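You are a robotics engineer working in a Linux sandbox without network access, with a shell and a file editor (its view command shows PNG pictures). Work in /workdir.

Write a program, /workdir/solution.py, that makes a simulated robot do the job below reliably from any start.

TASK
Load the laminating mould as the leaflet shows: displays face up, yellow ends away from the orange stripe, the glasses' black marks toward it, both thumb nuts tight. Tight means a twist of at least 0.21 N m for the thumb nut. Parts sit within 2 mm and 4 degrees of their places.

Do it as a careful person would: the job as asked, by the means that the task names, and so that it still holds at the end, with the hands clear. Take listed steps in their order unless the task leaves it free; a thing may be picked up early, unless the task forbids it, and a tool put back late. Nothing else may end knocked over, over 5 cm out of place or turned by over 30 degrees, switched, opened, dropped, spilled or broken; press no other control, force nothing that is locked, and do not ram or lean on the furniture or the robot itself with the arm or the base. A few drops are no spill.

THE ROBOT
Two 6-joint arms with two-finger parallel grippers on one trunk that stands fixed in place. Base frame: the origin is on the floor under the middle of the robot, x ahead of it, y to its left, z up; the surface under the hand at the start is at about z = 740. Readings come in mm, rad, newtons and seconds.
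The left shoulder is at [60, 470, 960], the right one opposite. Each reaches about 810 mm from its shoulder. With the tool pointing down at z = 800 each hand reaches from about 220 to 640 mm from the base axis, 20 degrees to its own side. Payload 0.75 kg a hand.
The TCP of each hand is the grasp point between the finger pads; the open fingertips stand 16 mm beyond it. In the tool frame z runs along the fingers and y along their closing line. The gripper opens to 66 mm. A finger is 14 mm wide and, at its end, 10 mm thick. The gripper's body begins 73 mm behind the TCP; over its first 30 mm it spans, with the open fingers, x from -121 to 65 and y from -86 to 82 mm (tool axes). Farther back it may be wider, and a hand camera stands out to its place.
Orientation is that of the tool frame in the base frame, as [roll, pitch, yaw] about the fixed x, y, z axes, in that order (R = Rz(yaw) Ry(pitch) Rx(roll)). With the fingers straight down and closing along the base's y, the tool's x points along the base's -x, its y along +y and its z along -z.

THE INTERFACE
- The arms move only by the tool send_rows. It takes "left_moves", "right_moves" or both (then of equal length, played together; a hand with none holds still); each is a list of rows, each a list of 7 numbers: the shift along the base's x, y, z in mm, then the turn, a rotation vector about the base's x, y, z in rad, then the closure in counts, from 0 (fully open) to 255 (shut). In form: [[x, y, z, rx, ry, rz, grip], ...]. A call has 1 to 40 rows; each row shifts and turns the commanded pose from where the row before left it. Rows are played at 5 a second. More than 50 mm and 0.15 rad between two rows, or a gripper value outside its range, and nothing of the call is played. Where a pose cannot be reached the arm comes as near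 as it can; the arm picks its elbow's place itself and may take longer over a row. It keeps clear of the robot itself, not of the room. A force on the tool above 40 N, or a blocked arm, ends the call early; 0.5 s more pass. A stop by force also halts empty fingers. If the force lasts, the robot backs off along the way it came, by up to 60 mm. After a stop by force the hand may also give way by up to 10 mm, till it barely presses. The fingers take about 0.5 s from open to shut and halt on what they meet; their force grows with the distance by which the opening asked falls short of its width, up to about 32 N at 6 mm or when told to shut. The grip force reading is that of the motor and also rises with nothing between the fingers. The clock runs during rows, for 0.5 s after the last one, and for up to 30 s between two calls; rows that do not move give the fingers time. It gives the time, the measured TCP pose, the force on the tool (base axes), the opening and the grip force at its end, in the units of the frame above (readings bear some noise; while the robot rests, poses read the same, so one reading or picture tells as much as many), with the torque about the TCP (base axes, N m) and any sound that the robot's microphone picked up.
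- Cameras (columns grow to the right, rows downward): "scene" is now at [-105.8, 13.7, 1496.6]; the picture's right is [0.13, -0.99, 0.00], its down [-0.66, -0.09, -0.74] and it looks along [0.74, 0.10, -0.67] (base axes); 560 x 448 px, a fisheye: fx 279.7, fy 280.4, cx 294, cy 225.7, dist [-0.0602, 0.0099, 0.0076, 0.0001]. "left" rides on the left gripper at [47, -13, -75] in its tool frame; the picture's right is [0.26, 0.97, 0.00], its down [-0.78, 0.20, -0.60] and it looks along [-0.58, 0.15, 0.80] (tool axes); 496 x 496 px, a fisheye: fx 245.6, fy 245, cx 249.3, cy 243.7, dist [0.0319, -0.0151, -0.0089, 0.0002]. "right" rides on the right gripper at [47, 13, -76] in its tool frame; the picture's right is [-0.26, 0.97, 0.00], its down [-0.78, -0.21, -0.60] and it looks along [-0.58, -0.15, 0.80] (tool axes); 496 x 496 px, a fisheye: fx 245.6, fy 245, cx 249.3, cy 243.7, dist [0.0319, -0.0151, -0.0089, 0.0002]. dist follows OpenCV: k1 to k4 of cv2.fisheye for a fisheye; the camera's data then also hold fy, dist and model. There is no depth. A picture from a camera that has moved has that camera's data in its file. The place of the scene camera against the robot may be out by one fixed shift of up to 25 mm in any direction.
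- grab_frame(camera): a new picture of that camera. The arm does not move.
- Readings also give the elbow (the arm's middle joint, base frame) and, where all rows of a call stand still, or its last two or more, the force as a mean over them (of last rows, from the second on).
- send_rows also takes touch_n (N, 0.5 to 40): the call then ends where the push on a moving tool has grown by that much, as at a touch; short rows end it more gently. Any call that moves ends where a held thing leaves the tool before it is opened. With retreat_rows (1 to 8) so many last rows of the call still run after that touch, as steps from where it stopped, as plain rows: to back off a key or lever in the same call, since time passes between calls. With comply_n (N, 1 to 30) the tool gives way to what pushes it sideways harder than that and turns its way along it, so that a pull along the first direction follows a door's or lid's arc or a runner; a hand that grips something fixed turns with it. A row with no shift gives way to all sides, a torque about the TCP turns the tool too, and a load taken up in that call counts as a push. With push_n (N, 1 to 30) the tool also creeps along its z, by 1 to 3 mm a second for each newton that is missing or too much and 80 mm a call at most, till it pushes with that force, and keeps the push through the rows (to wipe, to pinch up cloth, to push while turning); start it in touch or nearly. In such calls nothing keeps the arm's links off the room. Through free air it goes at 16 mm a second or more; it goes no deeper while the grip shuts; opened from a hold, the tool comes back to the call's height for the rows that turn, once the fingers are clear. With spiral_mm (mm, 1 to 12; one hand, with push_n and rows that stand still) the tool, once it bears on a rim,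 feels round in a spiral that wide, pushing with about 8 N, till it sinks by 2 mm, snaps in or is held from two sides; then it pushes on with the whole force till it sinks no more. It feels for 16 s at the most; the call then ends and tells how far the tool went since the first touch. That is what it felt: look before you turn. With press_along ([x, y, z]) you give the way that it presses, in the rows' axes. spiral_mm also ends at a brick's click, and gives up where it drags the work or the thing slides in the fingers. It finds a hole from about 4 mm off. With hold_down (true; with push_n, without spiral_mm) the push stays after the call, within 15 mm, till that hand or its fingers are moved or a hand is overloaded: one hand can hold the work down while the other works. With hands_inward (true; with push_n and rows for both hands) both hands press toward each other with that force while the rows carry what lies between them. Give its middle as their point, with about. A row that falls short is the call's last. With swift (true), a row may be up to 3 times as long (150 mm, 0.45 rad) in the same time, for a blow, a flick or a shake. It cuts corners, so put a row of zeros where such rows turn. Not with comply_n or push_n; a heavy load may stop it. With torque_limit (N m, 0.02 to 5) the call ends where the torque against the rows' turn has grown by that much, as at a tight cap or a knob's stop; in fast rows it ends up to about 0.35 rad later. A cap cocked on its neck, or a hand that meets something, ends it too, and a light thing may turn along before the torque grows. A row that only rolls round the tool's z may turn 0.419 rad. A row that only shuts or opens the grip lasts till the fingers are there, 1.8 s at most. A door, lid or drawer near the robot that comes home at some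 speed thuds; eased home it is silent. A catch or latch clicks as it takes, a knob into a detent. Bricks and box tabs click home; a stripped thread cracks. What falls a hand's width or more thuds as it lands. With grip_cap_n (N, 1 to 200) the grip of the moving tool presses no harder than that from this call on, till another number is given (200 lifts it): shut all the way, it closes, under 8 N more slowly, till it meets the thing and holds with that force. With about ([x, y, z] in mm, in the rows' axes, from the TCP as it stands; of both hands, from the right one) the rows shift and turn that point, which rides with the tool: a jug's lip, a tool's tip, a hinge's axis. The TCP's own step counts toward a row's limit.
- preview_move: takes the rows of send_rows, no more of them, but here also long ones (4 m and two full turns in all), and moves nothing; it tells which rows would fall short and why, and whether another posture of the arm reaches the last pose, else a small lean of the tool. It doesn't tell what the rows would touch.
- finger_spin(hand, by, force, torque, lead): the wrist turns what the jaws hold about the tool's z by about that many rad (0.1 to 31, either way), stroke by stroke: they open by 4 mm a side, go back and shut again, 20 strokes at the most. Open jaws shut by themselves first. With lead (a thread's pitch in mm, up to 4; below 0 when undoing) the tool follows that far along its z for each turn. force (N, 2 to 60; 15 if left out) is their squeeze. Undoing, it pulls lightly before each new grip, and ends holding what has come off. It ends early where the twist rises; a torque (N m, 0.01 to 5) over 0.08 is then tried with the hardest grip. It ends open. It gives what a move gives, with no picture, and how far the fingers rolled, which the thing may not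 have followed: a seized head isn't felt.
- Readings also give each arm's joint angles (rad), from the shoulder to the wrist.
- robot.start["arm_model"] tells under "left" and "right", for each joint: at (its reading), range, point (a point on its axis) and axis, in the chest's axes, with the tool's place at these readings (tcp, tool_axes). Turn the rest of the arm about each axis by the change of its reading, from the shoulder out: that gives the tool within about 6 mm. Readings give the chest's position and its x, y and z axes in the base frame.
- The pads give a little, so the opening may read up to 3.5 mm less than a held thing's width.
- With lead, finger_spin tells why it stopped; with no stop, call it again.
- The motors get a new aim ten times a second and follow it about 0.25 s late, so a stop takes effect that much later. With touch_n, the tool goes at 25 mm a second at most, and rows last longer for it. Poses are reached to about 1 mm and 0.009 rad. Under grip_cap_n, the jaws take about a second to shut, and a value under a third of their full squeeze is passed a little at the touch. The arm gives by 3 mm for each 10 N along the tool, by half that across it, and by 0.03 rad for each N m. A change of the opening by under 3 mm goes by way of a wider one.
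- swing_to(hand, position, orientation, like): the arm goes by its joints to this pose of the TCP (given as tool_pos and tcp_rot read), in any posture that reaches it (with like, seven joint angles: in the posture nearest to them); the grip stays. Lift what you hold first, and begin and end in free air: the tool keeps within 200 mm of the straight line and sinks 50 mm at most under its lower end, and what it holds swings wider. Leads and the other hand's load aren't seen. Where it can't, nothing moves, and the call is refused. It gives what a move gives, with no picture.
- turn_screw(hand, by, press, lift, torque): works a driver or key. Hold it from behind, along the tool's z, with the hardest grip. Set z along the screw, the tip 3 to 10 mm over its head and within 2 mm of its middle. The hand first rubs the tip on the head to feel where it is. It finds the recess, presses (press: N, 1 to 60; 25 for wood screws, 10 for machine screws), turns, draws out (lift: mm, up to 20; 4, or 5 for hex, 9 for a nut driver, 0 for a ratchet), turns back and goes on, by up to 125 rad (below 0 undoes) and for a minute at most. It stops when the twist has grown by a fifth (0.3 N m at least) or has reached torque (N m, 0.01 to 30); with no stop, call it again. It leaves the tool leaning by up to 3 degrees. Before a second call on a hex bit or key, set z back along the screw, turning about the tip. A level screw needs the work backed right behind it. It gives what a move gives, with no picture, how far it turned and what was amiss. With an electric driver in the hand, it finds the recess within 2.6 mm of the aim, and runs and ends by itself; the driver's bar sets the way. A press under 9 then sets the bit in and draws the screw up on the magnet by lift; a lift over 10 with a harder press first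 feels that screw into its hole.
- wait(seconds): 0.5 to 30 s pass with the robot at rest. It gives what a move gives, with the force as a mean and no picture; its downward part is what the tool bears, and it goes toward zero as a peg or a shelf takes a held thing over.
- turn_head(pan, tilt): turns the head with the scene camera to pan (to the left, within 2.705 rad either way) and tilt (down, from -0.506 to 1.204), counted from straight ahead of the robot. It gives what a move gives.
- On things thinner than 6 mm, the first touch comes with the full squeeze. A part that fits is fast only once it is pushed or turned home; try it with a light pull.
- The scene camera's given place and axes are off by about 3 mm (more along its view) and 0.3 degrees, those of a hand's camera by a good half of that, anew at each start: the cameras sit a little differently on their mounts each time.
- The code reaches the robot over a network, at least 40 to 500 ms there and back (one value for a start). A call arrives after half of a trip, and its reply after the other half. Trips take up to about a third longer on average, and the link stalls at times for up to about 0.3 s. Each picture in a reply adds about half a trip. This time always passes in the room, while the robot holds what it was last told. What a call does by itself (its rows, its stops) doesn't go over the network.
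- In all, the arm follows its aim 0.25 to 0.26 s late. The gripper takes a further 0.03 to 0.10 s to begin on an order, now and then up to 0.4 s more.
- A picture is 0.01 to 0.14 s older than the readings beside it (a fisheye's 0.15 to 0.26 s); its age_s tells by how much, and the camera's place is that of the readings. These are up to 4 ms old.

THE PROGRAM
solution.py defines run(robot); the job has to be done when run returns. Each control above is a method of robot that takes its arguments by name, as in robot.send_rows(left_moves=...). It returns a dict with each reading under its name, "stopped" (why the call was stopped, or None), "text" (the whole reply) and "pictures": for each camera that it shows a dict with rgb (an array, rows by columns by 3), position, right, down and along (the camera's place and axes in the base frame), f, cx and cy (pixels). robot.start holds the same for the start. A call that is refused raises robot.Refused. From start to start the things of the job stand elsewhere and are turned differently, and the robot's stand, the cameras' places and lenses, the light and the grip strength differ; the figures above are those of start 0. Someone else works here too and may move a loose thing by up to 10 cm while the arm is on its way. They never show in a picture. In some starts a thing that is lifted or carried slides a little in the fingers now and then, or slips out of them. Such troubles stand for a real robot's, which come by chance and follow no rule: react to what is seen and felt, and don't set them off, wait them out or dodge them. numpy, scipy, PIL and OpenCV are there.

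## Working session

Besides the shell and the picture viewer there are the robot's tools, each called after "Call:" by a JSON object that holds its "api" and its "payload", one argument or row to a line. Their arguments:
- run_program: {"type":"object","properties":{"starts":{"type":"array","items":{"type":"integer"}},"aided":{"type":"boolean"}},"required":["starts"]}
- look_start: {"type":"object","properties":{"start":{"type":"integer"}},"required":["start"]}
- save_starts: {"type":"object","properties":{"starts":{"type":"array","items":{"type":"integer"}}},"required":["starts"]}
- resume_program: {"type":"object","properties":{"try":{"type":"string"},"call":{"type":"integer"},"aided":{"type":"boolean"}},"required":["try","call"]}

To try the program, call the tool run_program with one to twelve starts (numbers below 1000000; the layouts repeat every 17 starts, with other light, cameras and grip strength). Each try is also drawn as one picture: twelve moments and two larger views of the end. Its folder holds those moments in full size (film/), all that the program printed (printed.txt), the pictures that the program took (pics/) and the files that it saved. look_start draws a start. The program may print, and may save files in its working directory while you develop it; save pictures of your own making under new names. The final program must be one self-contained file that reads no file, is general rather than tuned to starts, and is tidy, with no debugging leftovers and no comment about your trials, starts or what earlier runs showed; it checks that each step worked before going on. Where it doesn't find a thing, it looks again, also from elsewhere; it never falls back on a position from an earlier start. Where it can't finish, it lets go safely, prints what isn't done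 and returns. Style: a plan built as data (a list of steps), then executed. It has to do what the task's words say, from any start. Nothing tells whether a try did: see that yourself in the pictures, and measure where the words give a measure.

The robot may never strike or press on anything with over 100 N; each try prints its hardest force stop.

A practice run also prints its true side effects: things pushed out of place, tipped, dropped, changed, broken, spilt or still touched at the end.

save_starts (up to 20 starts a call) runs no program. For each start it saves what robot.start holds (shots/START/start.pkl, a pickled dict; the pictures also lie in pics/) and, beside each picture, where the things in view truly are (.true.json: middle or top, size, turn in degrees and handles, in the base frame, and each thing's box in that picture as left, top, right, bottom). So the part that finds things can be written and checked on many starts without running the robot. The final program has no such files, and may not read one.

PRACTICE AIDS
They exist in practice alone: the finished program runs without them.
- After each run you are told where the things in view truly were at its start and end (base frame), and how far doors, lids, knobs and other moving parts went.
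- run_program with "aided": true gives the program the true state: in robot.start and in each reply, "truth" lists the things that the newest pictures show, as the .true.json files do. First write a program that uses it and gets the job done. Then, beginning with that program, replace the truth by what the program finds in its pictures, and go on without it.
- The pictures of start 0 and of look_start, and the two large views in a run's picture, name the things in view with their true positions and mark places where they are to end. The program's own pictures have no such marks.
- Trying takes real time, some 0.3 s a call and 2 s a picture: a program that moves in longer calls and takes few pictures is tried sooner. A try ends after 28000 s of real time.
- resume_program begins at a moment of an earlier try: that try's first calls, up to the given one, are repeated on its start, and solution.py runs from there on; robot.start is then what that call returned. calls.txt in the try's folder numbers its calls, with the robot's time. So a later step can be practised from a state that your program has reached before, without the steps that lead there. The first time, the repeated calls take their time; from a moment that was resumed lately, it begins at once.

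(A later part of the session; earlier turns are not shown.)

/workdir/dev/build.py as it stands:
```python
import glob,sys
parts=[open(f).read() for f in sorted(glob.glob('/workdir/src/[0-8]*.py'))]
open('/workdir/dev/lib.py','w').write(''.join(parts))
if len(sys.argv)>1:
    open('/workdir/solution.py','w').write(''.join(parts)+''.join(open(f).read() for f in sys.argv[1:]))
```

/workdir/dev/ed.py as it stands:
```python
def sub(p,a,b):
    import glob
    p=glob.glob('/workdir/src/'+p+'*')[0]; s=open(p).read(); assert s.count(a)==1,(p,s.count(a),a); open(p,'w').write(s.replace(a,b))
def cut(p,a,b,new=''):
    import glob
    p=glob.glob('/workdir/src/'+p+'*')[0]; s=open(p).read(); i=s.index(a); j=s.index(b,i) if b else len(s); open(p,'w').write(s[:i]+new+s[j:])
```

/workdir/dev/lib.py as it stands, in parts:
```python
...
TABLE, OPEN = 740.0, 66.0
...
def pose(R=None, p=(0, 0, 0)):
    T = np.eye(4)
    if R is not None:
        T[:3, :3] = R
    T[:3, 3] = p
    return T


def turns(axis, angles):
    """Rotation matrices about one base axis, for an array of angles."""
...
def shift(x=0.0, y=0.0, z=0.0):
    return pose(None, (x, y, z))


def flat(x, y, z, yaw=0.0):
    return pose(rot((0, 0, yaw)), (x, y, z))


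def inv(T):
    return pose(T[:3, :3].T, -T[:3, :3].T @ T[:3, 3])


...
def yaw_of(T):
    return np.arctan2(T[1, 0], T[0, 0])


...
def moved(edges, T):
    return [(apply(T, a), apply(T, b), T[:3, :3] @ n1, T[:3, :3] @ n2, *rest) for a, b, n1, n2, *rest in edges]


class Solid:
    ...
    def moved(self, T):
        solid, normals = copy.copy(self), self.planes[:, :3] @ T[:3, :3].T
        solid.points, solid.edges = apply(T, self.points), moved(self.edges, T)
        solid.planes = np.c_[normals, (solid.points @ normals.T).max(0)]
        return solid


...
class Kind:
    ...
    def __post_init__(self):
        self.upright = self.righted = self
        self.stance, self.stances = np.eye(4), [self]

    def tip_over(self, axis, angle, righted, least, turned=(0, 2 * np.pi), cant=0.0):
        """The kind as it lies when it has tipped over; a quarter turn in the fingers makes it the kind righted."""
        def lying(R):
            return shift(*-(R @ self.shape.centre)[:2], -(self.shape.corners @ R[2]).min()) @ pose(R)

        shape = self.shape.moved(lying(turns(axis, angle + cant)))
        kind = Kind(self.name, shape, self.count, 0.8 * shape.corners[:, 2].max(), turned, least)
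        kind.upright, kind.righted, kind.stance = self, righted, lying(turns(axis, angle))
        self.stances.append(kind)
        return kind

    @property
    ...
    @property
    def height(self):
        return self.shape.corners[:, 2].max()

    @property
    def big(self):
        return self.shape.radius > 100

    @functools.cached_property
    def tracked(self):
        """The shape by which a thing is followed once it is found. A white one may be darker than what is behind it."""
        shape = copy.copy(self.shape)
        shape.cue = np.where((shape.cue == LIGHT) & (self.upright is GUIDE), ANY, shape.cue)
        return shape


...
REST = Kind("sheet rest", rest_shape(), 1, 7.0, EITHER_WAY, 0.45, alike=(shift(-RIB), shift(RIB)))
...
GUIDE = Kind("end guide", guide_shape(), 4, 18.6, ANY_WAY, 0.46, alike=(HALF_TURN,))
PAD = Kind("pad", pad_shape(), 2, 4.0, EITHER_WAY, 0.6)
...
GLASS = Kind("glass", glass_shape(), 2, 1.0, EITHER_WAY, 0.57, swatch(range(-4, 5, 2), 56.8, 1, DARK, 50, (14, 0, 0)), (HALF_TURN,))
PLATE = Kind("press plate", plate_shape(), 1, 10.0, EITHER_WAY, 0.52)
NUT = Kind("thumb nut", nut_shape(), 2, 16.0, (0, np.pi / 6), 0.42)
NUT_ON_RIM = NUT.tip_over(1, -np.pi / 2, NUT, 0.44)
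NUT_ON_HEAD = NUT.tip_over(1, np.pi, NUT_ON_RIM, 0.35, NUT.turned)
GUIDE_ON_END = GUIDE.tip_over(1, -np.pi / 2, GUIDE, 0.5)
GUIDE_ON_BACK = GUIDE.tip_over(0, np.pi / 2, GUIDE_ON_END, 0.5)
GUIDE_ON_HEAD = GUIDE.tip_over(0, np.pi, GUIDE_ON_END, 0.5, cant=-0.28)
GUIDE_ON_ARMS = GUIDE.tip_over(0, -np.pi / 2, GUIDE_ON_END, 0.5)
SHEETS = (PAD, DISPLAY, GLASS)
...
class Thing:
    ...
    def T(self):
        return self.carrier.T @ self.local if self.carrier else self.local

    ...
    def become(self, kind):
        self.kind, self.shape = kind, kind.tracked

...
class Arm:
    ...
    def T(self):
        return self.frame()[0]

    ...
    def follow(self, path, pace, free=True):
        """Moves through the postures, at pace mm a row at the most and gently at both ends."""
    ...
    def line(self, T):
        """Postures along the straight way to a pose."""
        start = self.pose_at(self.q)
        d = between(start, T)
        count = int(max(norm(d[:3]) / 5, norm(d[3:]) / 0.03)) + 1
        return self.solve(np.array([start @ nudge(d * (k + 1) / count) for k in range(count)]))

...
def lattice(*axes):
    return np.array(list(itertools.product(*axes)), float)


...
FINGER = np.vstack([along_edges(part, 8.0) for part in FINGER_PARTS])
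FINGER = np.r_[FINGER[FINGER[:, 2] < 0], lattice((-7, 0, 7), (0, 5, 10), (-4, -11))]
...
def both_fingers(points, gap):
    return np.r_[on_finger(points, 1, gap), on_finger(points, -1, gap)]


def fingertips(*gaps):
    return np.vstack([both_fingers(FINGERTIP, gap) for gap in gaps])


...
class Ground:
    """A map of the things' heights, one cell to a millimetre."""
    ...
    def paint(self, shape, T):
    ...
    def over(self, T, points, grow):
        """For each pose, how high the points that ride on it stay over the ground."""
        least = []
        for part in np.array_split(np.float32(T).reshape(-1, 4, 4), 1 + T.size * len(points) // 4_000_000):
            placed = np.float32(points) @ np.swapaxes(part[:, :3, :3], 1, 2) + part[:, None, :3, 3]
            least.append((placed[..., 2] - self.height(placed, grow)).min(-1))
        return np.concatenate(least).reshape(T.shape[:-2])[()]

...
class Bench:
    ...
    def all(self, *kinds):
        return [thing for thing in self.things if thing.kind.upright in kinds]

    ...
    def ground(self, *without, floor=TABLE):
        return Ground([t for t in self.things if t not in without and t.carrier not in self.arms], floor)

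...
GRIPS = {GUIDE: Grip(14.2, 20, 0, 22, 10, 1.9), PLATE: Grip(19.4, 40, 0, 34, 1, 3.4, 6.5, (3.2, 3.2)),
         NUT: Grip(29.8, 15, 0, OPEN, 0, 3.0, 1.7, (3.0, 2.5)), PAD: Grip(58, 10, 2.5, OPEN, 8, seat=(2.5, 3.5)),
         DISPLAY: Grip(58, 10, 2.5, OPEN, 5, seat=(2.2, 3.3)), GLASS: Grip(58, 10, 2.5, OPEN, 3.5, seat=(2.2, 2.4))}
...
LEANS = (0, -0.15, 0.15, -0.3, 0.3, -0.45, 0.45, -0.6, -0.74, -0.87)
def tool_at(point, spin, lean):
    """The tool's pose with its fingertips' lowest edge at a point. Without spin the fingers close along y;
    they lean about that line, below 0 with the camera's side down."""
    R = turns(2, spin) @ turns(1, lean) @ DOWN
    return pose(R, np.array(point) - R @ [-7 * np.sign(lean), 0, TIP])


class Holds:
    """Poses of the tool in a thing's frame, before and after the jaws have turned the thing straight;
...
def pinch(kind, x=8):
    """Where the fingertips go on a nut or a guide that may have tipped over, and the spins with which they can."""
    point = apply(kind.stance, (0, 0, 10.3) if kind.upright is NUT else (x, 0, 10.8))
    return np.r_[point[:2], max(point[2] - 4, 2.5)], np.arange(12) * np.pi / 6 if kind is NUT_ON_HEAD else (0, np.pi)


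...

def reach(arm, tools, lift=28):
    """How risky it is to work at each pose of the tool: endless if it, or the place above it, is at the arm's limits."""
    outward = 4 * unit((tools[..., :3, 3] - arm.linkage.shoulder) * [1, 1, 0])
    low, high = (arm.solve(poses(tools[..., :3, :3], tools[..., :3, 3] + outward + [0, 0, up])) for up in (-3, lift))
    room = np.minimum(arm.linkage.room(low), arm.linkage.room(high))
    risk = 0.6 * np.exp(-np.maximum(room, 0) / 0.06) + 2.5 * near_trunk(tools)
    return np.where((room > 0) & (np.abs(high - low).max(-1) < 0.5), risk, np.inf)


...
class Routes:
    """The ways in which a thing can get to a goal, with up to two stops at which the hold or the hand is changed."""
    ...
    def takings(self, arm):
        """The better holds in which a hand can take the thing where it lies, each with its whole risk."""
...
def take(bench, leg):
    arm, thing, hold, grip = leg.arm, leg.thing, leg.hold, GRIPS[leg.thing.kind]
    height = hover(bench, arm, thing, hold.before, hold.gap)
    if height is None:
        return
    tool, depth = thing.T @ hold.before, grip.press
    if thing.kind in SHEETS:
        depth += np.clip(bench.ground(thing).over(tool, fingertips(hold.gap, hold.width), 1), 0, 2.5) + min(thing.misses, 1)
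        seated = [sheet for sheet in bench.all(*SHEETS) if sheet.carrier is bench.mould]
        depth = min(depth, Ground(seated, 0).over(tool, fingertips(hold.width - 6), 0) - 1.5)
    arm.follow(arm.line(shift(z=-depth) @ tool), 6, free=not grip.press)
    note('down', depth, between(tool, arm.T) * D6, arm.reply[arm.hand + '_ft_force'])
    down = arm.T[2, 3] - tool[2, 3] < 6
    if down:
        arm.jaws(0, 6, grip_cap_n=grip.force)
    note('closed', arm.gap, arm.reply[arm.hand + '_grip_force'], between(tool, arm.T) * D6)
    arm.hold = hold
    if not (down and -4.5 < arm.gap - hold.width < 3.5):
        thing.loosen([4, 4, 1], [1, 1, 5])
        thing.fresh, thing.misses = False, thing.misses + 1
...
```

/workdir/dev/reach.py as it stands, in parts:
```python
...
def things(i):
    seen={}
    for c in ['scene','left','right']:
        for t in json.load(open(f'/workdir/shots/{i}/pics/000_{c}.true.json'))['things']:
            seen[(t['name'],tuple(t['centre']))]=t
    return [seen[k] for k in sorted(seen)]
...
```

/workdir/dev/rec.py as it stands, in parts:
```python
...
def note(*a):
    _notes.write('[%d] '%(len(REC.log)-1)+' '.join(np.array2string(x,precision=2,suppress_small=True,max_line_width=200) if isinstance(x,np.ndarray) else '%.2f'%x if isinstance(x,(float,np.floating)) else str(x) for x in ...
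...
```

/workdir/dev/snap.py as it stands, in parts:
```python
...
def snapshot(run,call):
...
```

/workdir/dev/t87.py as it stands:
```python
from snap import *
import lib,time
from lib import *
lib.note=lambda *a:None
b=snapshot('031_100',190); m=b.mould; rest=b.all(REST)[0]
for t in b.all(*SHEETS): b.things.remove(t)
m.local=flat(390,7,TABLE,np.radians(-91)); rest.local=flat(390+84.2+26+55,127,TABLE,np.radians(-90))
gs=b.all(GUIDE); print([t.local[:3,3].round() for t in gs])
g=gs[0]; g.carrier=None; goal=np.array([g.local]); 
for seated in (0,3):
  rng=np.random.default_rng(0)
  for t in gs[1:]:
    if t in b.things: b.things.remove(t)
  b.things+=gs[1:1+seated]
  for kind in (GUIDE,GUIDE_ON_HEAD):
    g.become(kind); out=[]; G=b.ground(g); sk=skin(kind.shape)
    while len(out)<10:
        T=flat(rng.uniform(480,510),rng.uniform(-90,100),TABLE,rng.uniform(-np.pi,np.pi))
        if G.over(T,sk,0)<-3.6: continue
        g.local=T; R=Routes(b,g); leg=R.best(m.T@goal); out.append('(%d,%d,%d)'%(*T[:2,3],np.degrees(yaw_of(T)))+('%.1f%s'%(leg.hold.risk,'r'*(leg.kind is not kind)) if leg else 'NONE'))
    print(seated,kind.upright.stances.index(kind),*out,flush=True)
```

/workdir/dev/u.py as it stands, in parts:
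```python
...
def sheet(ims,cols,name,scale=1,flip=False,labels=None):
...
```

```bash
cd /workdir/dev; export OMP_NUM_THREADS=1 OPENBLAS_NUM_THREADS=1; cat > p.py <<'EOF'
from ed import *
sub('25',"        self.stance, self.stances = np.eye(4), [self]\n","        self.stance, self.cant, self.stances = np.eye(4), np.eye(4), [self]\n")
cut('25','        """The kind as it lies when it has tipped over;','        self.stances.append(kind)','''        """The kind as it lies when it has tipped over; a quarter turn in the fingers makes it the kind righted.
        Jaws that close on it take out its cant."""
        def lying(R):
            return shift(*-(R @ self.shape.centre)[:2], -(self.shape.corners @ R[2]).min()) @ pose(R)

        square, canted = lying(turns(axis, angle)), lying(turns(axis, angle + cant))
        shape = self.shape.moved(canted)
        kind = Kind(self.name, shape, self.count, 0.8 * shape.corners[:, 2].max(), turned, least)
        kind.upright, kind.righted, kind.stance, kind.cant = self, righted, square, canted @ inv(square)
''')
cut('70','''@functools.cache
def holds(''','def reach(','''ALONG, ACROSS = (0, np.pi), (np.pi / 2, -np.pi / 2)


@dataclass
class Offer:
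    """A place for the fingertips on a thing, with the spins and leans in which they may come."""
    point: tuple
    spins: tuple
    gap: float
    risk: float
    skew: float = 0.0       # by how much the jaws turn the thing as they close
    roll: float = 0.0
    width: float = None     # between the fingers, if it is not the usual one
    leans: tuple = LEANS


def on_sheet(kind):
    for y, skew, roll in lattice((0, -10, 10, -20, 20, -32, 32, -44, 44), (0, -0.11, 0.11, -0.22, 0.22), (0, -0.06, 0.06, -0.12, 0.12)):
        yield Offer((0, y, 0), ACROSS, OPEN, (y / 25) ** 2 + 40 * skew ** 2 + 80 * roll ** 2, skew, roll)


def by_one_arm(bar, side, z):
    """For a guide that lies far out and crosswise, with its bar at that y and its arms to that side."""
    for x in (-33.2, 33.2):
        yield Offer((x, bar + 16 * side, z + 1), [side * np.pi / 2], 24, 3.0, width=7.6, leans=(-0.3, -0.45, -0.6))
        yield Offer((x, bar + 22 * side, z), [-side * np.pi / 2], 24, 3.0, width=7.6, leans=(-0.6, -0.74, -0.87))


def on_guide(kind):
    for x, z, gap, skew in lattice((0, -9, 9), (8, 12), (34, 24), (0, -0.3, 0.3, -0.6, 0.6)):
        if gap > 30 or not skew:
            yield Offer((x, 0, z), ALONG, gap + 15 * abs(skew), abs(x) / 25 + (z - 8) / 8 + (34 - gap) / 25 + 3 * skew ** 2, skew)
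    for x, z, skew in lattice((-33.2, 33.2), (8, 12), (0, -0.3, 0.3)):
        yield Offer((x, 7, z), ALONG, 48, 2.6 + (z - 8) / 8 + 3 * skew ** 2, skew, width=28.1)
    yield from by_one_arm(0, 1, 8)
    yield Offer((0, 0, 15), ALONG, 24, 3.5)     # by its very top, where it lies against the mould


def on_tipped_guide(kind):
    for x, up, narrower, skew in lattice((8, -8, 21, -21), (0, 3.5, 8), (0, 9), (0, -0.3, 0.3, -0.6, 0.6)):
        if abs(x) < 10 and not narrower or not skew:
            point, spins = pinch(kind, x)
            risk = (abs(x) - 8) / 20 + up / 4 + narrower / 20 + 3 * skew ** 2
            yield Offer(point + [0, 0, up], spins, GRIPS[kind].release - narrower + 15 * abs(skew), risk, skew)
    if kind is GUIDE_ON_HEAD:
        yield from by_one_arm(kind.stance[1, 3], -1, 11)
    for x in (-33.2, 33.2) if kind is GUIDE_ON_BACK else ():        # by an arm that stands up
        yield Offer((x, 0, 17), ALONG, 36, 1.5)
        yield Offer((x, 0, 17), ACROSS, 24, 1.5, width=7.6)


def on_plate(kind):
    yield Offer((0, 0, 17), ACROSS, 40, 0)
    yield Offer((0, 0, 19), ALONG, OPEN, 3.5, width=63.6)


def on_nut(kind):
    for gap in (46, 38):
        yield Offer((0, 0, 6), np.arange(12) * np.pi / 6, gap, (46 - gap) / 25)
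    for spin, short in lattice(np.arange(24) * np.pi / 12, (5, 10)):        # short of its middle, where it lies far out
        yield Offer(turns(2, spin) @ (-short, 0, 4), [spin], 46, short / 4, leans=LEANS[-1:])


def on_tipped_nut(kind):
    point, spins = pinch(kind)
    for up, gap in lattice((0, 3.5), (46, 37)):
        yield Offer(point + [0, 0, up], spins, gap, up / 4 + (46 - gap) / 20)
    for skew in (0, -0.3, 0.3) if kind is NUT_ON_RIM else ():       # by its two faces
        yield Offer((0, 0, point[2] - 2), ACROSS, 40, 1 + 3 * skew ** 2, skew, width=16)


OFFERS = {GUIDE: on_guide, PLATE: on_plate, NUT: on_nut} | dict.fromkeys(SHEETS, on_sheet)
OFFERS |= dict.fromkeys(GUIDE.stances[1:], on_tipped_guide) | dict.fromkeys(NUT.stances[1:], on_tipped_nut)


@functools.cache
def holds(kind, plain=False):
    """The ways to hold a kind of thing; the plain ones are those for a thing that lies clear of others."""
    found = []
    for offer in OFFERS[kind](kind):
        at, cant = shift(*offer.point), np.eye(4) if offer.width else kind.cant
        for spin, lean in lattice(offer.spins, offer.leans) if offer.risk <= (0 if plain else 3.5) else ():
            tool = pose(turns(1, offer.roll), (0, 0, -29 * abs(offer.roll))) @ tool_at(offer.point, spin, lean)
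            droop = (0.3 + abs(lean)) * abs(offer.point[1]) / 4 * (kind in SHEETS and lean != 0)
            risk = offer.risk + (8 if kind is PLATE else 1.6) * lean ** 2 + droop
            found.append((at @ flat(0, 0, 0, offer.skew) @ inv(at) @ tool, cant @ tool, offer.gap, offer.width or GRIPS[kind].width, risk))
    return Holds(*zip(*found))


''')
cut('80','''    tool, depth = thing.T @ hold.before, grip.press
''','''    note('down', depth''','''    tool = thing.T @ hold.before
    room = bench.ground(thing).over(tool, fingertips(hold.gap, hold.width), 1)
    if thing.kind in SHEETS:
        seated = Ground([sheet for sheet in bench.all(*SHEETS) if sheet.carrier is bench.mould], 0)
        depth = min(grip.press + np.clip(room, 0, 2.5) + min(thing.misses, 1), seated.over(tool, fingertips(hold.width - 6), 0) - 1.5)
    else:
        depth = np.clip(room - 4, 0, 3 * abs(tool[2, 0]))       # a leaning finger holds with a corner only
    arm.follow(arm.line(shift(z=-depth) @ tool), 6, free=not grip.press)
    if not grip.press and 2 - depth < arm.T[2, 3] - tool[2, 3] < 6:       # the joints' friction has held the hand up
        arm.follow(arm.line(shift(z=-depth) @ tool), 6)
''')
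EOF
cp lib.py lib_old.py; python p.py; python build.py; cat > t89.py <<'EOF'
import lib_old as O, lib as N, numpy as np
for n in 'GUIDE PLATE NUT PAD GLASS NUT_ON_RIM NUT_ON_HEAD GUIDE_ON_END GUIDE_ON_BACK GUIDE_ON_HEAD GUIDE_ON_ARMS'.split():
    for p in (True,False):
        a,b=O.holds(getattr(O,n),p),N.holds(getattr(N,n),p)
        same=len(a.risk)==len(b.risk) and all(np.allclose(getattr(a,k),getattr(b,k)) for k in 'before after gap width risk'.split())
        print(n,len(a.risk),len(b.risk),same,end=' | ')
    print()
print(N.GUIDE_ON_HEAD.cant.round(2),N.GUIDE_ON_HEAD.stance.round(1),N.NUT_ON_RIM.shape.corners.min(0),N.NUT_ON_RIM.shape.corners.max(0))
EOF
python t89.py; cat > t90.py <<'EOF'
from snap import *
import lib,time
from lib import *
lib.note=lambda *a:None
b=snapshot('031_100',190); m=b.mould
for t in b.all(*SHEETS,NUT,REST)[:]: 
    if t.kind is not NUT: b.things.remove(t)
for t in b.all(NUT): t.local=flat(300,-700,TABLE)
gs=b.all(GUIDE); gs[0].carrier=None; arm=b.arms[1]
for kind in GUIDE.stances+NUT.stances:
    g=b.all(kind.upright)[0]; g.become(kind); out=[]
    for far in (660,690,720,740):
        s=''
        for yaw in np.arange(0,360,15):
            a=0.35; g.local=flat(60+far*np.cos(a),-470+far*np.sin(a),TABLE,a+np.radians(yaw)); H=Routes(b,g,righting=False).takings(arm)
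            s+=str(min(9,int(H.risk.min()))) if len(H.risk) else '-'
        out.append(s)
    g.become(kind.upright); g.local=flat(300,-700,TABLE); print(kind.name[-3:],kind.upright.stances.index(kind),*out,flush=True)
EOF
python t90.py
```

```text
GUIDE 20 20 True | GUIDE 992 992 True | 
PLATE 20 20 True | PLATE 40 40 True | 
NUT 120 120 True | NUT 288 288 True | 
PAD 20 20 True | PAD 3060 3060 True | 
GLASS 20 20 True | GLASS 3060 3060 True | 
NUT_ON_RIM 20 20 True | NUT_ON_RIM 80 140 False | 
NUT_ON_HEAD 120 120 True | NUT_ON_HEAD 480 480 True | 
GUIDE_ON_END 40 40 True | GUIDE_ON_END 480 960 False | 
GUIDE_ON_BACK 40 40 True | GUIDE_ON_BACK 560 1040 False | 
GUIDE_ON_HEAD 40 40 False | GUIDE_ON_HEAD 480 972 False | 
GUIDE_ON_ARMS 40 40 True | GUIDE_ON_ARMS 480 960 False | 
[[ 1.    0.    0.    0.  ]
 [ 0.    0.96  0.28 -3.  ]
 [ 0.   -0.28  0.96  1.08]
 [ 0.    0.    0.    1.  ]] [[ 1.   0.   0.   0. ]
 [ 0.  -1.  -0.   7.1]
 [ 0.   0.  -1.  21.7]
 [ 0.   0.   0.   1. ]] [ -8.   -14.88   0.  ] [ 8.   14.88 29.76]
ide 0 000011311000000011311000 001123332110001124-42110 1112433342111112-----211 223-44444-32223-------32
ide 1 000011-11000000001210000 000122-22100000112-21100 11123---321111112---2111 112-------211112-----211
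ide 2 000011111000000011111000 000122222100000122222100 111222222211111222222211 224--3-3--42224--3-3--42
ide 3 000001310000000012321000 000112321100001123332110 11122---2211111243434211 1122-----22112--44444--2
ide 4 000011-11000000011-11000 000112-21100000112-21100 11122---221111122---2211 1123-----3211123-----321
nut 0 000000000000000000000000 000000000000000000000000 111111111111111111111111 444444444444444444444444
nut 1 000011111100000111111000 001221112210001221112210 11--22222--111--22222--1 ------------------------
nut 2 000000000000000000000000 000000000000000000000000 212121212121212121212121 ------------------------
```

```bash
cd /workdir/dev; export OMP_NUM_THREADS=1 OPENBLAS_NUM_THREADS=1; cat > t91.py <<'EOF'
from lib import *
import collections
for kind in GUIDE.stances+NUT.stances+[PLATE,GLASS]:
    H=holds(kind); at=shift(500,0,0); G=Ground([],-50); G.paint(kind.shape,at); c=np.zeros(len(H.risk))
    for gap in set(H.gap):
        i=H.gap==gap; c[i]=G.over(at@H.before[i],np.r_[fingertips(gap),both_fingers(FINGER,gap)],0)
    bad=np.flatnonzero(c<-1); print(kind.name,kind.upright.stances.index(kind),len(bad),'of',len(c),'min risk',H.risk[bad].min(initial=9).round(2))
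    if kind in (GUIDE,GUIDE_ON_HEAD,GUIDE_ON_BACK):
        cnt=collections.Counter((round(float(np.degrees(abs(np.sin(yaw_of(H.before[i])-yaw_of(H.after[i])))))),float(H.width[i]),round(abs(float(np.arcsin(H.before[i][2,0]))),2)) for i in bad); print('  ',sorted(cnt.items()))
EOF
python t91.py
```

```text
end guide 0 108 of 992 min risk 0.67
   [((0, 14.2, 0.87), 4), ((17, 14.2, 0.15), 8), ((17, 14.2, 0.3), 8), ((17, 14.2, 0.45), 4), ((17, 14.2, 0.74), 2), ((17, 14.2, 0.87), 4), ((32, 14.2, 0.0), 8), ((32, 14.2, 0.15), 16), ((32, 14.2, 0.3), 16), ((32, 14.2, 0.45), 8), ((32, 14.2, 0.6), 6), ((32, 14.2, 0.74), 10), ((32, 14.2, 0.87), 14)]
end guide 1 0 of 960 min risk 9.0
end guide 2 24 of 1040 min risk 1.66
   [((32, 21.6, 0.6), 4), ((32, 21.6, 0.74), 8), ((32, 21.6, 0.87), 12)]
end guide 3 318 of 972 min risk 0.31
   [((0, 14.2, 0.0), 2), ((2, 14.2, 0.15), 28), ((5, 14.2, 0.3), 28), ((8, 14.2, 0.45), 32), ((11, 14.2, 0.6), 24), ((12, 14.2, 0.3), 12), ((14, 14.2, 0.74), 30), ((15, 14.2, 0.15), 12), ((16, 14.2, 0.87), 8), ((18, 14.2, 0.87), 28), ((20, 14.2, 0.74), 6), ((23, 14.2, 0.6), 6), ((26, 14.2, 0.45), 12), ((27, 14.2, 0.6), 4), ((28, 14.2, 0.3), 12), ((30, 14.2, 0.15), 12), ((30, 14.2, 0.74), 6), ((32, 14.2, 0.0), 12), ((33, 14.2, 0.87), 8), ((34, 14.2, 0.15), 2), ((36, 14.2, 0.3), 2), ((38, 14.2, 0.45), 8), ((41, 14.2, 0.6), 6), ((43, 14.2, 0.74), 8), ((45, 14.2, 0.87), 10)]
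end guide 4 0 of 960 min risk 9.0
thumb nut 0 0 of 288 min risk 9.0
thumb nut 1 0 of 140 min risk 9.0
thumb nut 2 0 of 480 min risk 9.0
press plate 0 0 of 40 min risk 9.0
glass 0 64 of 3060 min risk 2.26
```

```bash
cd /workdir/dev; export OMP_NUM_THREADS=1 OPENBLAS_NUM_THREADS=1; cat > p.py <<'EOF'
from ed import *
cut('70','''@functools.cache
def holds(''','def reach(','''@functools.cache
def holds(kind, plain=False):
    """The ways to hold a kind of thing; the plain ones are those for a thing that lies clear of others."""
    found, itself, place = [], Ground([], -50), shift(500)
    itself.paint(kind.shape, place)
    for offer in (offer for offer in OFFERS[kind](kind) if offer.risk <= (0 if plain else 3.5)):
        skew, cant = shift(*offer.point) @ flat(0, 0, 0, offer.skew) @ inv(shift(*offer.point)), np.eye(4) if offer.width else kind.cant
        fingers = np.r_[fingertips(offer.gap), both_fingers(FINGER, offer.gap)]
        for spin, lean in lattice(offer.spins, offer.leans):
            tool = pose(turns(1, offer.roll), (0, 0, -29 * abs(offer.roll))) @ tool_at(offer.point, spin, lean)
            droop = (0.3 + abs(lean)) * abs(offer.point[1]) / 4 * (kind in SHEETS and lean != 0)
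            risk = offer.risk + (8 if kind is PLATE else 1.6) * lean ** 2 + droop
            if itself.over(place @ skew @ tool, fingers, 0) > -1:
                found.append((skew @ tool, cant @ tool, offer.gap, offer.width or GRIPS[kind].width, risk))
    return Holds(*zip(*found))


''')
EOF
python p.py; python build.py; time python t89.py | head -11; python t90.py; python t87.py
```

```text
GUIDE 20 20 True | GUIDE 992 884 False | 
PLATE 20 20 True | PLATE 40 40 True | 
NUT 120 120 True | NUT 288 288 True | 
PAD 20 20 True | PAD 3060 2852 False | 
GLASS 20 20 True | GLASS 3060 2996 False | 
NUT_ON_RIM 20 20 True | NUT_ON_RIM 80 140 False | 
NUT_ON_HEAD 120 120 True | NUT_ON_HEAD 480 480 True | 
GUIDE_ON_END 40 40 True | GUIDE_ON_END 480 960 False | 
GUIDE_ON_BACK 40 40 True | GUIDE_ON_BACK 560 1016 False | 
GUIDE_ON_HEAD 40 34 False | GUIDE_ON_HEAD 480 654 False | 
GUIDE_ON_ARMS 40 40 True | GUIDE_ON_ARMS 480 960 False | 
ide 0 000011311000000011311000 001123332110001124-42110 1112433342111113-----311 223-44444-32234-------43
ide 1 000011-11000000001210000 000122-22100000112-21100 11123---321111112---2111 112-------211112-----211
ide 2 000011111000000011111000 000122222100000122222100 111222222211111222222211 224--3-3--42224--3-3--42
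ide 3 000012321000000012321000 001123332110001123332110 11244---4421111343434311 34---------432--44444--2
ide 4 000011-11000000011-11000 000112-21100000112-21100 11122---221111122---2211 1123-----3211123-----321
nut 0 000000000000000000000000 000000000000000000000000 111111111111111111111111 444444444444444444444444
nut 1 000011111100000111111000 001221112210001221112210 11--22222--111--22222--1 ------------------------
nut 2 000000000000000000000000 000000000000000000000000 212121212121212121212121 ------------------------
[array([48., 70., 14.]), array([-48.,  70.,  14.]), array([-48., -70.,  14.]), array([ 48., -70.,  14.])]
0 0 (499,4,-121)1.1 (501,-34,96)1.0 (500,-21,-61)1.2 (500,21,83)0.9 (495,-2,-76)2.9 (491,-34,-80)3.8 (497,-25,-70)1.6 (487,73,-82)3.2 (491,0,-102)3.9 (489,79,-84)3.6
0 3 (490,83,90)2.0 (495,-1,-99)2.4 (501,-4,108)2.4 (490,55,94)2.1 (505,-16,113)2.4 (495,4,-92)1.5 (500,97,72)2.0 (508,-25,116)2.1 (502,11,62)2.5 (496,-84,-93)2.1
3 0 (499,4,-121)1.3 (501,-34,96)1.0 (500,-21,-61)1.0 (500,21,83)0.9 (495,-2,-76)2.9 (491,-34,-80)3.8 (497,-25,-70)1.9 (487,73,-82)3.2 (491,0,-102)3.9 (489,79,-84)3.9
3 3 (490,83,90)2.7 (495,-1,-99)2.4 (501,-4,108)2.4 (490,55,94)3.2 (505,-16,113)2.4 (495,4,-92)2.0 (500,97,72)2.0 (508,-25,116)2.1 (502,11,62)2.8 (496,-84,-93)0.9
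real	0m8.474s
user	0m8.278s
sys	0m0.200s
```

```bash
cd /workdir; ls; ls dev | head -150 | tr '\n' ' '; echo; cmp solution.py cache/final_035.py && echo same; wc -l solution.py; cat dev/e12.py; cat dev/n.sh
```

```text
cache
dev
pics
runs
shots
solution.py
src
start0
aid.py ba.py build.py cache.py carry.py cmp.py crop.py e1.py e10.py e11.py e12.py e13.py e2.py e3.py e4.py e5.py e6.py e7.py e8.py e9.py ed.py fa.py fin.py final.py final_out.py head.py kin.py layouts.py lib.py lib_old.py mv.py n.sh n.txt nutz.py o o.txt o2 p.py pack.py prof q.py reach.py rec.py replay.py sc.py seat.py shoves.txt shv.py shv2.py slips.py snap.log snap.py so.py sol_016.py sv.py t1.pkl t1.py t10.pkl t10.py t11.py t12.py t13.py t14.py t15.py t16.py t17.py t18.py t19.py t2.py t20.py t21.py t22.py t23.py t24.py t25.py t26.py t27.py t28.py t29.py t3.py t30.py t31.py t32.py t33.py t34.py t35.py t36.py t37.py t4.pkl t4.py t40.py t41.py t42.py t43.py t44.py t45.py t5.py t50.py t51.py t52.py t53.py t54.py t6.py t60.py t61.py t62.py t63.py t64.py t65.py t66.py t7.py t70.py t71.py t72.py t73.py t74.py t75.py t8.py t80.py t81.py t82.py t84.py t85.py t86.py t87.py t88.py t89.py t9.py t90.py t91.py takes.py top.py tr.py tro.sh u.py v.py v2.py v3.py 
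same
2637 solution.py

def _goals(bench): return lambda o:bench.mould.T@np.concatenate([s for s in PLAN if s.kind is o.kind.upright][0].places)
def _do(bench,move):
    note('X MOVE',move.thing.kind.upright.stances.index(move.thing.kind),describe(move))
    if move.thing.carrier in bench.arms: put(bench,move); return 'put'
    if not move.thing.fresh: inspect(bench,move.arm,move.thing,move.thing.T@(move.tools[0] if isinstance(move,Shove) else move.hold.before)); return 'look'
    (shove if isinstance(move,Shove) else take)(bench,move); return 'act'
def _aside(bench,thing,n=16):
    lost=None
    for _ in range(n):
        try:
            if lost:
                t,lost=lost,None; before=set(bench.things); recover(bench,t); new=[x for x in bench.things if x not in before]; note('X refound',new[0].kind.name,new[0].T[:3,3])
                if t is thing: thing=new[0]
            held=[a.load for a in bench.arms if a.load]
            move=next_move(bench,(held+[thing])[0],_goals(bench),True)
            if move is None: note('X no move'); return thing
            if _do(bench,move)=='put' and move.thing is thing and not move.arm.load and not thing.kind.tipped: note('X done',thing.T[:3,3]); return thing
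        except Trouble as t:
            note('X TROUBLE',t); lost=t.thing if isinstance(t,Lost) else None
    return thing
def _wedge(bench,glass):
    for c in bench.covers(glass)[::-1]: _aside(bench,c)
    Shoves.points=lambda s,_p=Shoves.points: [(0,np.zeros(3))] if not s.sheet.shoves and s.sheet is glass else _p(s)
    for _ in range(4):
        move=Shoves(bench,glass).best()
        if move is None or glass.shoves: break
        _do(bench,move)
    _aside(bench,glass,24)
def _tip(bench,thing,target):
    draw=bench.random.uniform; kind=target.upright
    arm=min(bench.arms,key=lambda a:norm(a.linkage.shoulder-thing.T[:3,3]))
    for _ in range(4):
        H=Routes(bench,thing).takings(arm); hold=H[int(np.argmin(H.risk))]
        if not thing.fresh: inspect(bench,arm,thing,thing.T@hold.before); continue
        take(bench,Leg(0,thing,arm,hold,kind,thing.T,False))
        if arm.load: break
    around=Surroundings(bench,thing); spots=free_spots(bench,around,kind)
    spots=spots[(spots[:,2,3]<TABLE+1)&(spots[:,0,3]>340)&(spots[:,0,3]<560)&(around.ground.height(spots[:,:3,3],45)<=TABLE)]
    n=6000; R=turns(2,draw(-np.pi,np.pi,n))@turns(1,draw(-1.5,1.0,n))@DOWN@turns(2,draw(-np.pi,np.pi,n))
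    tools=poses(R,spots[bench.random.integers(0,len(spots),n),:3,3]); tools[:,2,3]+=6-bench.ground().over_all(tools,OPEN,arm.load_points(),8)
    up=(tools@thing.local@inv(target.stance))[:,2,2]
    tool=tools[(up-(tools[:,2,3]-TABLE)/300-reach(arm,tools)/3).argmax()]
    bench.travel(arm,arm.solve(shift(z=30)@tool)); arm.follow(arm.line(tool),6); arm.jaws(OPEN,4)
    before=set(bench.things); recover(bench,thing)
    return [t for t in bench.things if t not in before][0]
def _guide(bench):
    global holds
    thing=min(bench.all(GUIDE),key=lambda t:min(norm(a.linkage.shoulder-t.T[:3,3]) for a in bench.arms))
    for _ in range(3):
        thing=_tip(bench,thing,GUIDE_ON_BACK); note('X tipped',GUIDE.stances.index(thing.kind),thing.T[:3,3])
        if thing.kind is GUIDE_ON_BACK: break
        thing=_aside(bench,thing)
    all_holds=holds
    for pick in (lambda H:H.width<8, lambda H:(H.width>8)&(H.risk>=1.5)&(H.gap==36), lambda H:(H.gap==33)&(H.risk>1.9)):
        if thing.kind is not GUIDE_ON_BACK: break
        holds=lambda kind,plain=False: all_holds(kind,plain) if plain or kind is not GUIDE_ON_BACK else all_holds(kind)[pick(all_holds(kind))]
        try:
            for _ in range(8):
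                move=Routes(bench,thing,righting=False).best(_goals(bench)(thing),True)
                if move is None: note('X none'); break
                if _do(bench,move)=='put' and not move.arm.load: note('X moved',thing.T[:3,3]); break
        except Trouble as t:
            note('X TROUBLE',t)
            if isinstance(t,Lost): before=set(bench.things); recover(bench,t.thing); thing=[t for t in bench.things if t not in before][0]
        holds=all_holds
    _aside(bench,thing)
def _run(robot):
    bench=Bench(robot); take_stock(bench); rest=bench.all(REST)[0]
    over=[g for g in bench.all(GLASS) if norm((inv(rest.T)@g.T)[:3,3]-[0,0,11])<16 and abs(np.sin(yaw_of(inv(rest.T)@g.T)))<0.1]
    try: _wedge(bench,over[0]) if over else _guide(bench)
    except Exception: note('X STOP',_tb.format_exc())
    for a in bench.arms: withdraw(bench,a)
#!/bin/bash
# n.sh run from to [all]
awk -F'[][]' -v a=${2:-67} -v b=${3:-99999} '$2>=a && $2<=b' /workdir/runs/$1/notes.txt | if [ -z "$4" ]; then grep -v "best \|stack \|  fit .*\] $\|  lay"; else grep -v "best \|stack "; fi | cut -c1-${W:-260}
```

```bash
cd /workdir; cat src/70_holds*; diff cache/src_035/80_handling.py src/80_handling.py
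```

```text
# ---------------------------------------------------------------- ways to hold a thing

@dataclass
class Grip:
    """How a kind of thing is held."""
    width: float            # between the fingers
    force: float            # N
    press: float            # how much deeper than its hold the hand is sent
    release: float          # the opening at which it is let go
    drop: float = 0.0       # how high over its place in the mould it is let go, to slide home on the pins or guides
    aside: float = 1.7      # how far to the side of that it may then be,
    above: float = 4.5      # and how far above
    seat: tuple = (2.2, 2.8)    # how far to the side of its place and above it the pictures may show it in the end


GRIPS = {GUIDE: Grip(14.2, 20, 0, 22, 10, 1.9), PLATE: Grip(19.4, 40, 0, 34, 1, 3.4, 6.5, (3.2, 3.2)),
         NUT: Grip(29.8, 15, 0, OPEN, 0, 3.0, 1.7, (3.0, 2.5)), PAD: Grip(58, 10, 2.5, OPEN, 8, seat=(2.5, 3.5)),
         DISPLAY: Grip(58, 10, 2.5, OPEN, 5, seat=(2.2, 3.3)), GLASS: Grip(58, 10, 2.5, OPEN, 3.5, seat=(2.2, 2.4))}
GRIPS |= {NUT_ON_HEAD: Grip(29.8, 20, 0, 46), NUT_ON_RIM: Grip(29.8, 20, 0, 46), GUIDE_ON_END: Grip(14.2, 20, 0, 54),
          GUIDE_ON_HEAD: Grip(14.2, 20, 0, 36), GUIDE_ON_BACK: Grip(21.6, 20, 0, 42), GUIDE_ON_ARMS: Grip(21.6, 20, 0, 42)}
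LEANS = (0, -0.15, 0.15, -0.3, 0.3, -0.45, 0.45, -0.6, -0.74, -0.87)


def tool_at(point, spin, lean):
    """The tool's pose with its fingertips' lowest edge at a point. Without spin the fingers close along y;
    they lean about that line, below 0 with the camera's side down."""
    R = turns(2, spin) @ turns(1, lean) @ DOWN
    return pose(R, np.array(point) - R @ [-7 * np.sign(lean), 0, TIP])


class Holds:
    """Poses of the tool in a thing's frame, before and after the jaws have turned the thing straight;
    the opening at which they come down, what they hold between them, and how risky each is."""

    def __init__(self, before, after, gap, width, risk):
        self.before, self.after, self.gap, self.width, self.risk = (np.array(a) for a in (before, after, gap, width, risk))

    def __getitem__(self, i):
        return Holds(self.before[i], self.after[i], self.gap[i], self.width[i], self.risk[i])


def pinch(kind, x=8):
    """Where the fingertips go on a nut or a guide that may have tipped over, and the spins with which they can."""
    point = apply(kind.stance, (0, 0, 10.3) if kind.upright is NUT else (x, 0, 10.8))
    return np.r_[point[:2], max(point[2] - 4, 2.5)], np.arange(12) * np.pi / 6 if kind is NUT_ON_HEAD else (0, np.pi)


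@functools.cache
def righting_holds(kind):
    """The holds in which a thing that has tipped over can be given a quarter turn, and be put down as the next kind."""
    lying, floor, grip, found = kind if kind.righted.tipped else kind.upright, Ground([], 0), GRIPS[kind], []
    for spin, lean in lattice(pinch(kind)[1], np.arange(-0.96, 1, 0.04)):
        tool = inv(lying.stance) @ tool_at(pinch(lying)[0], np.pi * (spin >= np.pi), lean)
        before, after = flat(0, 0, 0, spin % np.pi) @ kind.stance @ tool, kind.righted.stance @ tool
        room = floor.over_hand(np.array([before, after]), grip.release).min()
        found += [(before, after, grip.release, grip.width, 1 / room)] if room > 1 else []
    return Holds(*zip(*found))


ALONG, ACROSS = (0, np.pi), (np.pi / 2, -np.pi / 2)


@dataclass
class Offer:
    """A place for the fingertips on a thing, with the spins and leans in which they may come."""
    point: tuple
    spins: tuple
    gap: float
    risk: float
    skew: float = 0.0       # by how much the jaws turn the thing as they close
    roll: float = 0.0
    width: float = None     # between the fingers, if it is not the usual one
    leans: tuple = LEANS


def on_sheet(kind):
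    for y, skew, roll in lattice((0, -10, 10, -20, 20, -32, 32, -44, 44), (0, -0.11, 0.11, -0.22, 0.22), (0, -0.06, 0.06, -0.12, 0.12)):
        yield Offer((0, y, 0), ACROSS, OPEN, (y / 25) ** 2 + 40 * skew ** 2 + 80 * roll ** 2, skew, roll)


def by_one_arm(bar, side, z):
    """For a guide that lies far out and crosswise, with its bar at that y and its arms to that side."""
    for x in (-33.2, 33.2):
        yield Offer((x, bar + 16 * side, z + 1), [side * np.pi / 2], 24, 3.0, width=7.6, leans=(-0.3, -0.45, -0.6))
        yield Offer((x, bar + 22 * side, z), [-side * np.pi / 2], 24, 3.0, width=7.6, leans=(-0.6, -0.74, -0.87))


def on_guide(kind):
    for x, z, gap, skew in lattice((0, -9, 9), (8, 12), (34, 24), (0, -0.3, 0.3, -0.6, 0.6)):
        if gap > 30 or not skew:
            yield Offer((x, 0, z), ALONG, gap + 15 * abs(skew), abs(x) / 25 + (z - 8) / 8 + (34 - gap) / 25 + 3 * skew ** 2, skew)
    for x, z, skew in lattice((-33.2, 33.2), (8, 12), (0, -0.3, 0.3)):
        yield Offer((x, 7, z), ALONG, 48, 2.6 + (z - 8) / 8 + 3 * skew ** 2, skew, width=28.1)
    yield from by_one_arm(0, 1, 8)
    yield Offer((0, 0, 15), ALONG, 24, 3.5)     # by its very top, where it lies against the mould


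def on_tipped_guide(kind):
    for x, up, narrower, skew in lattice((8, -8, 21, -21), (0, 3.5, 8), (0, 9), (0, -0.3, 0.3, -0.6, 0.6)):
        if abs(x) < 10 and not narrower or not skew:
            point, spins = pinch(kind, x)
            risk = (abs(x) - 8) / 20 + up / 4 + narrower / 20 + 3 * skew ** 2
            yield Offer(point + [0, 0, up], spins, GRIPS[kind].release - narrower + 15 * abs(skew), risk, skew)
    if kind is GUIDE_ON_HEAD:
        yield from by_one_arm(kind.stance[1, 3], -1, 11)
    for x in (-33.2, 33.2) if kind is GUIDE_ON_BACK else ():        # by an arm that stands up
        yield Offer((x, 0, 17), ALONG, 36, 1.5)
        yield Offer((x, 0, 17), ACROSS, 24, 1.5, width=7.6)


def on_plate(kind):
    yield Offer((0, 0, 17), ACROSS, 40, 0)
    yield Offer((0, 0, 19), ALONG, OPEN, 3.5, width=63.6)


def on_nut(kind):
    for gap in (46, 38):
        yield Offer((0, 0, 6), np.arange(12) * np.pi / 6, gap, (46 - gap) / 25)
    for spin, short in lattice(np.arange(24) * np.pi / 12, (5, 10)):        # short of its middle, where it lies far out
        yield Offer(turns(2, spin) @ (-short, 0, 4), [spin], 46, short / 4, leans=LEANS[-1:])


def on_tipped_nut(kind):
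    point, spins = pinch(kind)
    for up, gap in lattice((0, 3.5), (46, 37)):
        yield Offer(point + [0, 0, up], spins, gap, up / 4 + (46 - gap) / 20)
    for skew in (0, -0.3, 0.3) if kind is NUT_ON_RIM else ():       # by its two faces
        yield Offer((0, 0, point[2] - 2), ACROSS, 40, 1 + 3 * skew ** 2, skew, width=16)


OFFERS = {GUIDE: on_guide, PLATE: on_plate, NUT: on_nut} | dict.fromkeys(SHEETS, on_sheet)
OFFERS |= dict.fromkeys(GUIDE.stances[1:], on_tipped_guide) | dict.fromkeys(NUT.stances[1:], on_tipped_nut)


@functools.cache
def holds(kind, plain=False):
    """The ways to hold a kind of thing; the plain ones are those for a thing that lies clear of others."""
    found, itself, place = [], Ground([], -50), shift(500)
    itself.paint(kind.shape, place)
    for offer in (offer for offer in OFFERS[kind](kind) if offer.risk <= (0 if plain else 3.5)):
        skew, cant = shift(*offer.point) @ flat(0, 0, 0, offer.skew) @ inv(shift(*offer.point)), np.eye(4) if offer.width else kind.cant
        fingers = np.r_[fingertips(offer.gap), both_fingers(FINGER, offer.gap)]
        for spin, lean in lattice(offer.spins, offer.leans):
            tool = pose(turns(1, offer.roll), (0, 0, -29 * abs(offer.roll))) @ tool_at(offer.point, spin, lean)
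            droop = (0.3 + abs(lean)) * abs(offer.point[1]) / 4 * (kind in SHEETS and lean != 0)
            risk = offer.risk + (8 if kind is PLATE else 1.6) * lean ** 2 + droop
            if itself.over(place @ skew @ tool, fingers, 0) > -1:
                found.append((skew @ tool, cant @ tool, offer.gap, offer.width or GRIPS[kind].width, risk))
    return Holds(*zip(*found))


def reach(arm, tools, lift=28):
    """How risky it is to work at each pose of the tool: endless if it, or the place above it, is at the arm's limits."""
    outward = 4 * unit((tools[..., :3, 3] - arm.linkage.shoulder) * [1, 1, 0])
    low, high = (arm.solve(poses(tools[..., :3, :3], tools[..., :3, 3] + outward + [0, 0, up])) for up in (-3, lift))
    room = np.minimum(arm.linkage.room(low), arm.linkage.room(high))
    risk = 0.6 * np.exp(-np.maximum(room, 0) / 0.06) + 2.5 * near_trunk(tools)
    return np.where((room > 0) & (np.abs(high - low).max(-1) < 0.5), risk, np.inf)


class Surroundings:
    """What stands about a thing that is to be taken or put down."""

    def __init__(self, bench, thing, *without):
        others = [other for other in bench.things if other not in (thing, *without) and other.carrier not in bench.arms]
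        self.thing, self.ground = thing, Ground(others)
        self.loose = Ground([other for other in others if other.kind not in (REST, MOULD) and other.carrier is None], 0)

    def risk(self, arm, tools, gap, width):
        """How risky it is for the fingers to come down, or to open, at each pose of the tool."""
        risk = reach(arm, tools)
        if self.thing.kind is PLATE:
            risk += (np.maximum(norm((tools[..., :3, 3] - arm.linkage.shoulder)[..., :2]) - 560, 0) / 50) ** 2
        gap, width = np.broadcast_to(gap, risk.shape), np.broadcast_to(width, risk.shape)
        for opening, held in set(zip(gap[risk < np.inf], width[risk < np.inf])):
            chosen = (risk < np.inf) & (gap == opening) & (width == held)
            risk[chosen] += self.crowding(tools[chosen], opening, held)
        return risk

    def crowding(self, tools, gap, width):
        kind = self.thing.kind
        tips = fingertips(gap, width)
        near, wide = (self.ground.over(tools, tips, grow) for grow in (1, 3))
        hand = self.ground.over_hand(tools, gap) - GRIPS[kind].press
        risk = np.where(hand > 0, 0.5 * np.exp(-np.maximum(hand, 0) / 4), np.inf)
        if kind not in SHEETS:
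            return np.where(near > -1, risk + 0.8 * (wide < 0) + 0.8 * (near < 0), np.inf)
        bite = kind.height + np.minimum(self.ground.over(tools, fingertips(width + 1), 1), near + 1.5)
        risk += np.interp(bite, (0, 1, 3), (3, 0.5, 0)) + 1.0 * (kind.height + wide < -1.5)
        risk += np.interp(bite, (2.2, 3.5), (2, 0)) * np.abs(tools[:, 2, 0])
        on_another, kept_down = (self.loose.over(tools, both_fingers(np.array([[0, 0, TIP]]), span), 0) < 7 for span in (0, gap + 7))
        risk += 6 * (on_another & ~kept_down)       # the jaws would close on two sheets
        return np.where(bite > -0.2, risk + 2.0 * (self.loose.over(tools, tips, 2) < GRIPS[kind].press + 0.5), np.inf)
110c110,111
<     tool, depth = thing.T @ hold.before, grip.press
---
>     tool = thing.T @ hold.before
>     room = bench.ground(thing).over(tool, fingertips(hold.gap, hold.width), 1)
112,114c113,116
<         depth += np.clip(bench.ground(thing).over(tool, fingertips(hold.gap, hold.width), 1), 0, 2.5) + min(thing.misses, 1)
<         seated = [sheet for sheet in bench.all(*SHEETS) if sheet.carrier is bench.mould]
<         depth = min(depth, Ground(seated, 0).over(tool, fingertips(hold.width - 6), 0) - 1.5)
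---
>         seated = Ground([sheet for sheet in bench.all(*SHEETS) if sheet.carrier is bench.mould], 0)
>         depth = min(grip.press + np.clip(room, 0, 2.5) + min(thing.misses, 1), seated.over(tool, fingertips(hold.width - 6), 0) - 1.5)
>     else:
>         depth = np.clip(room - 4, 0, 3 * abs(tool[2, 0]))       # a leaning finger holds with a corner only
115a118,119
>     if not grip.press and 2 - depth < arm.T[2, 3] - tool[2, 3] < 6:       # the joints' friction has held the hand up
>         arm.follow(arm.line(shift(z=-depth) @ tool), 6)
```

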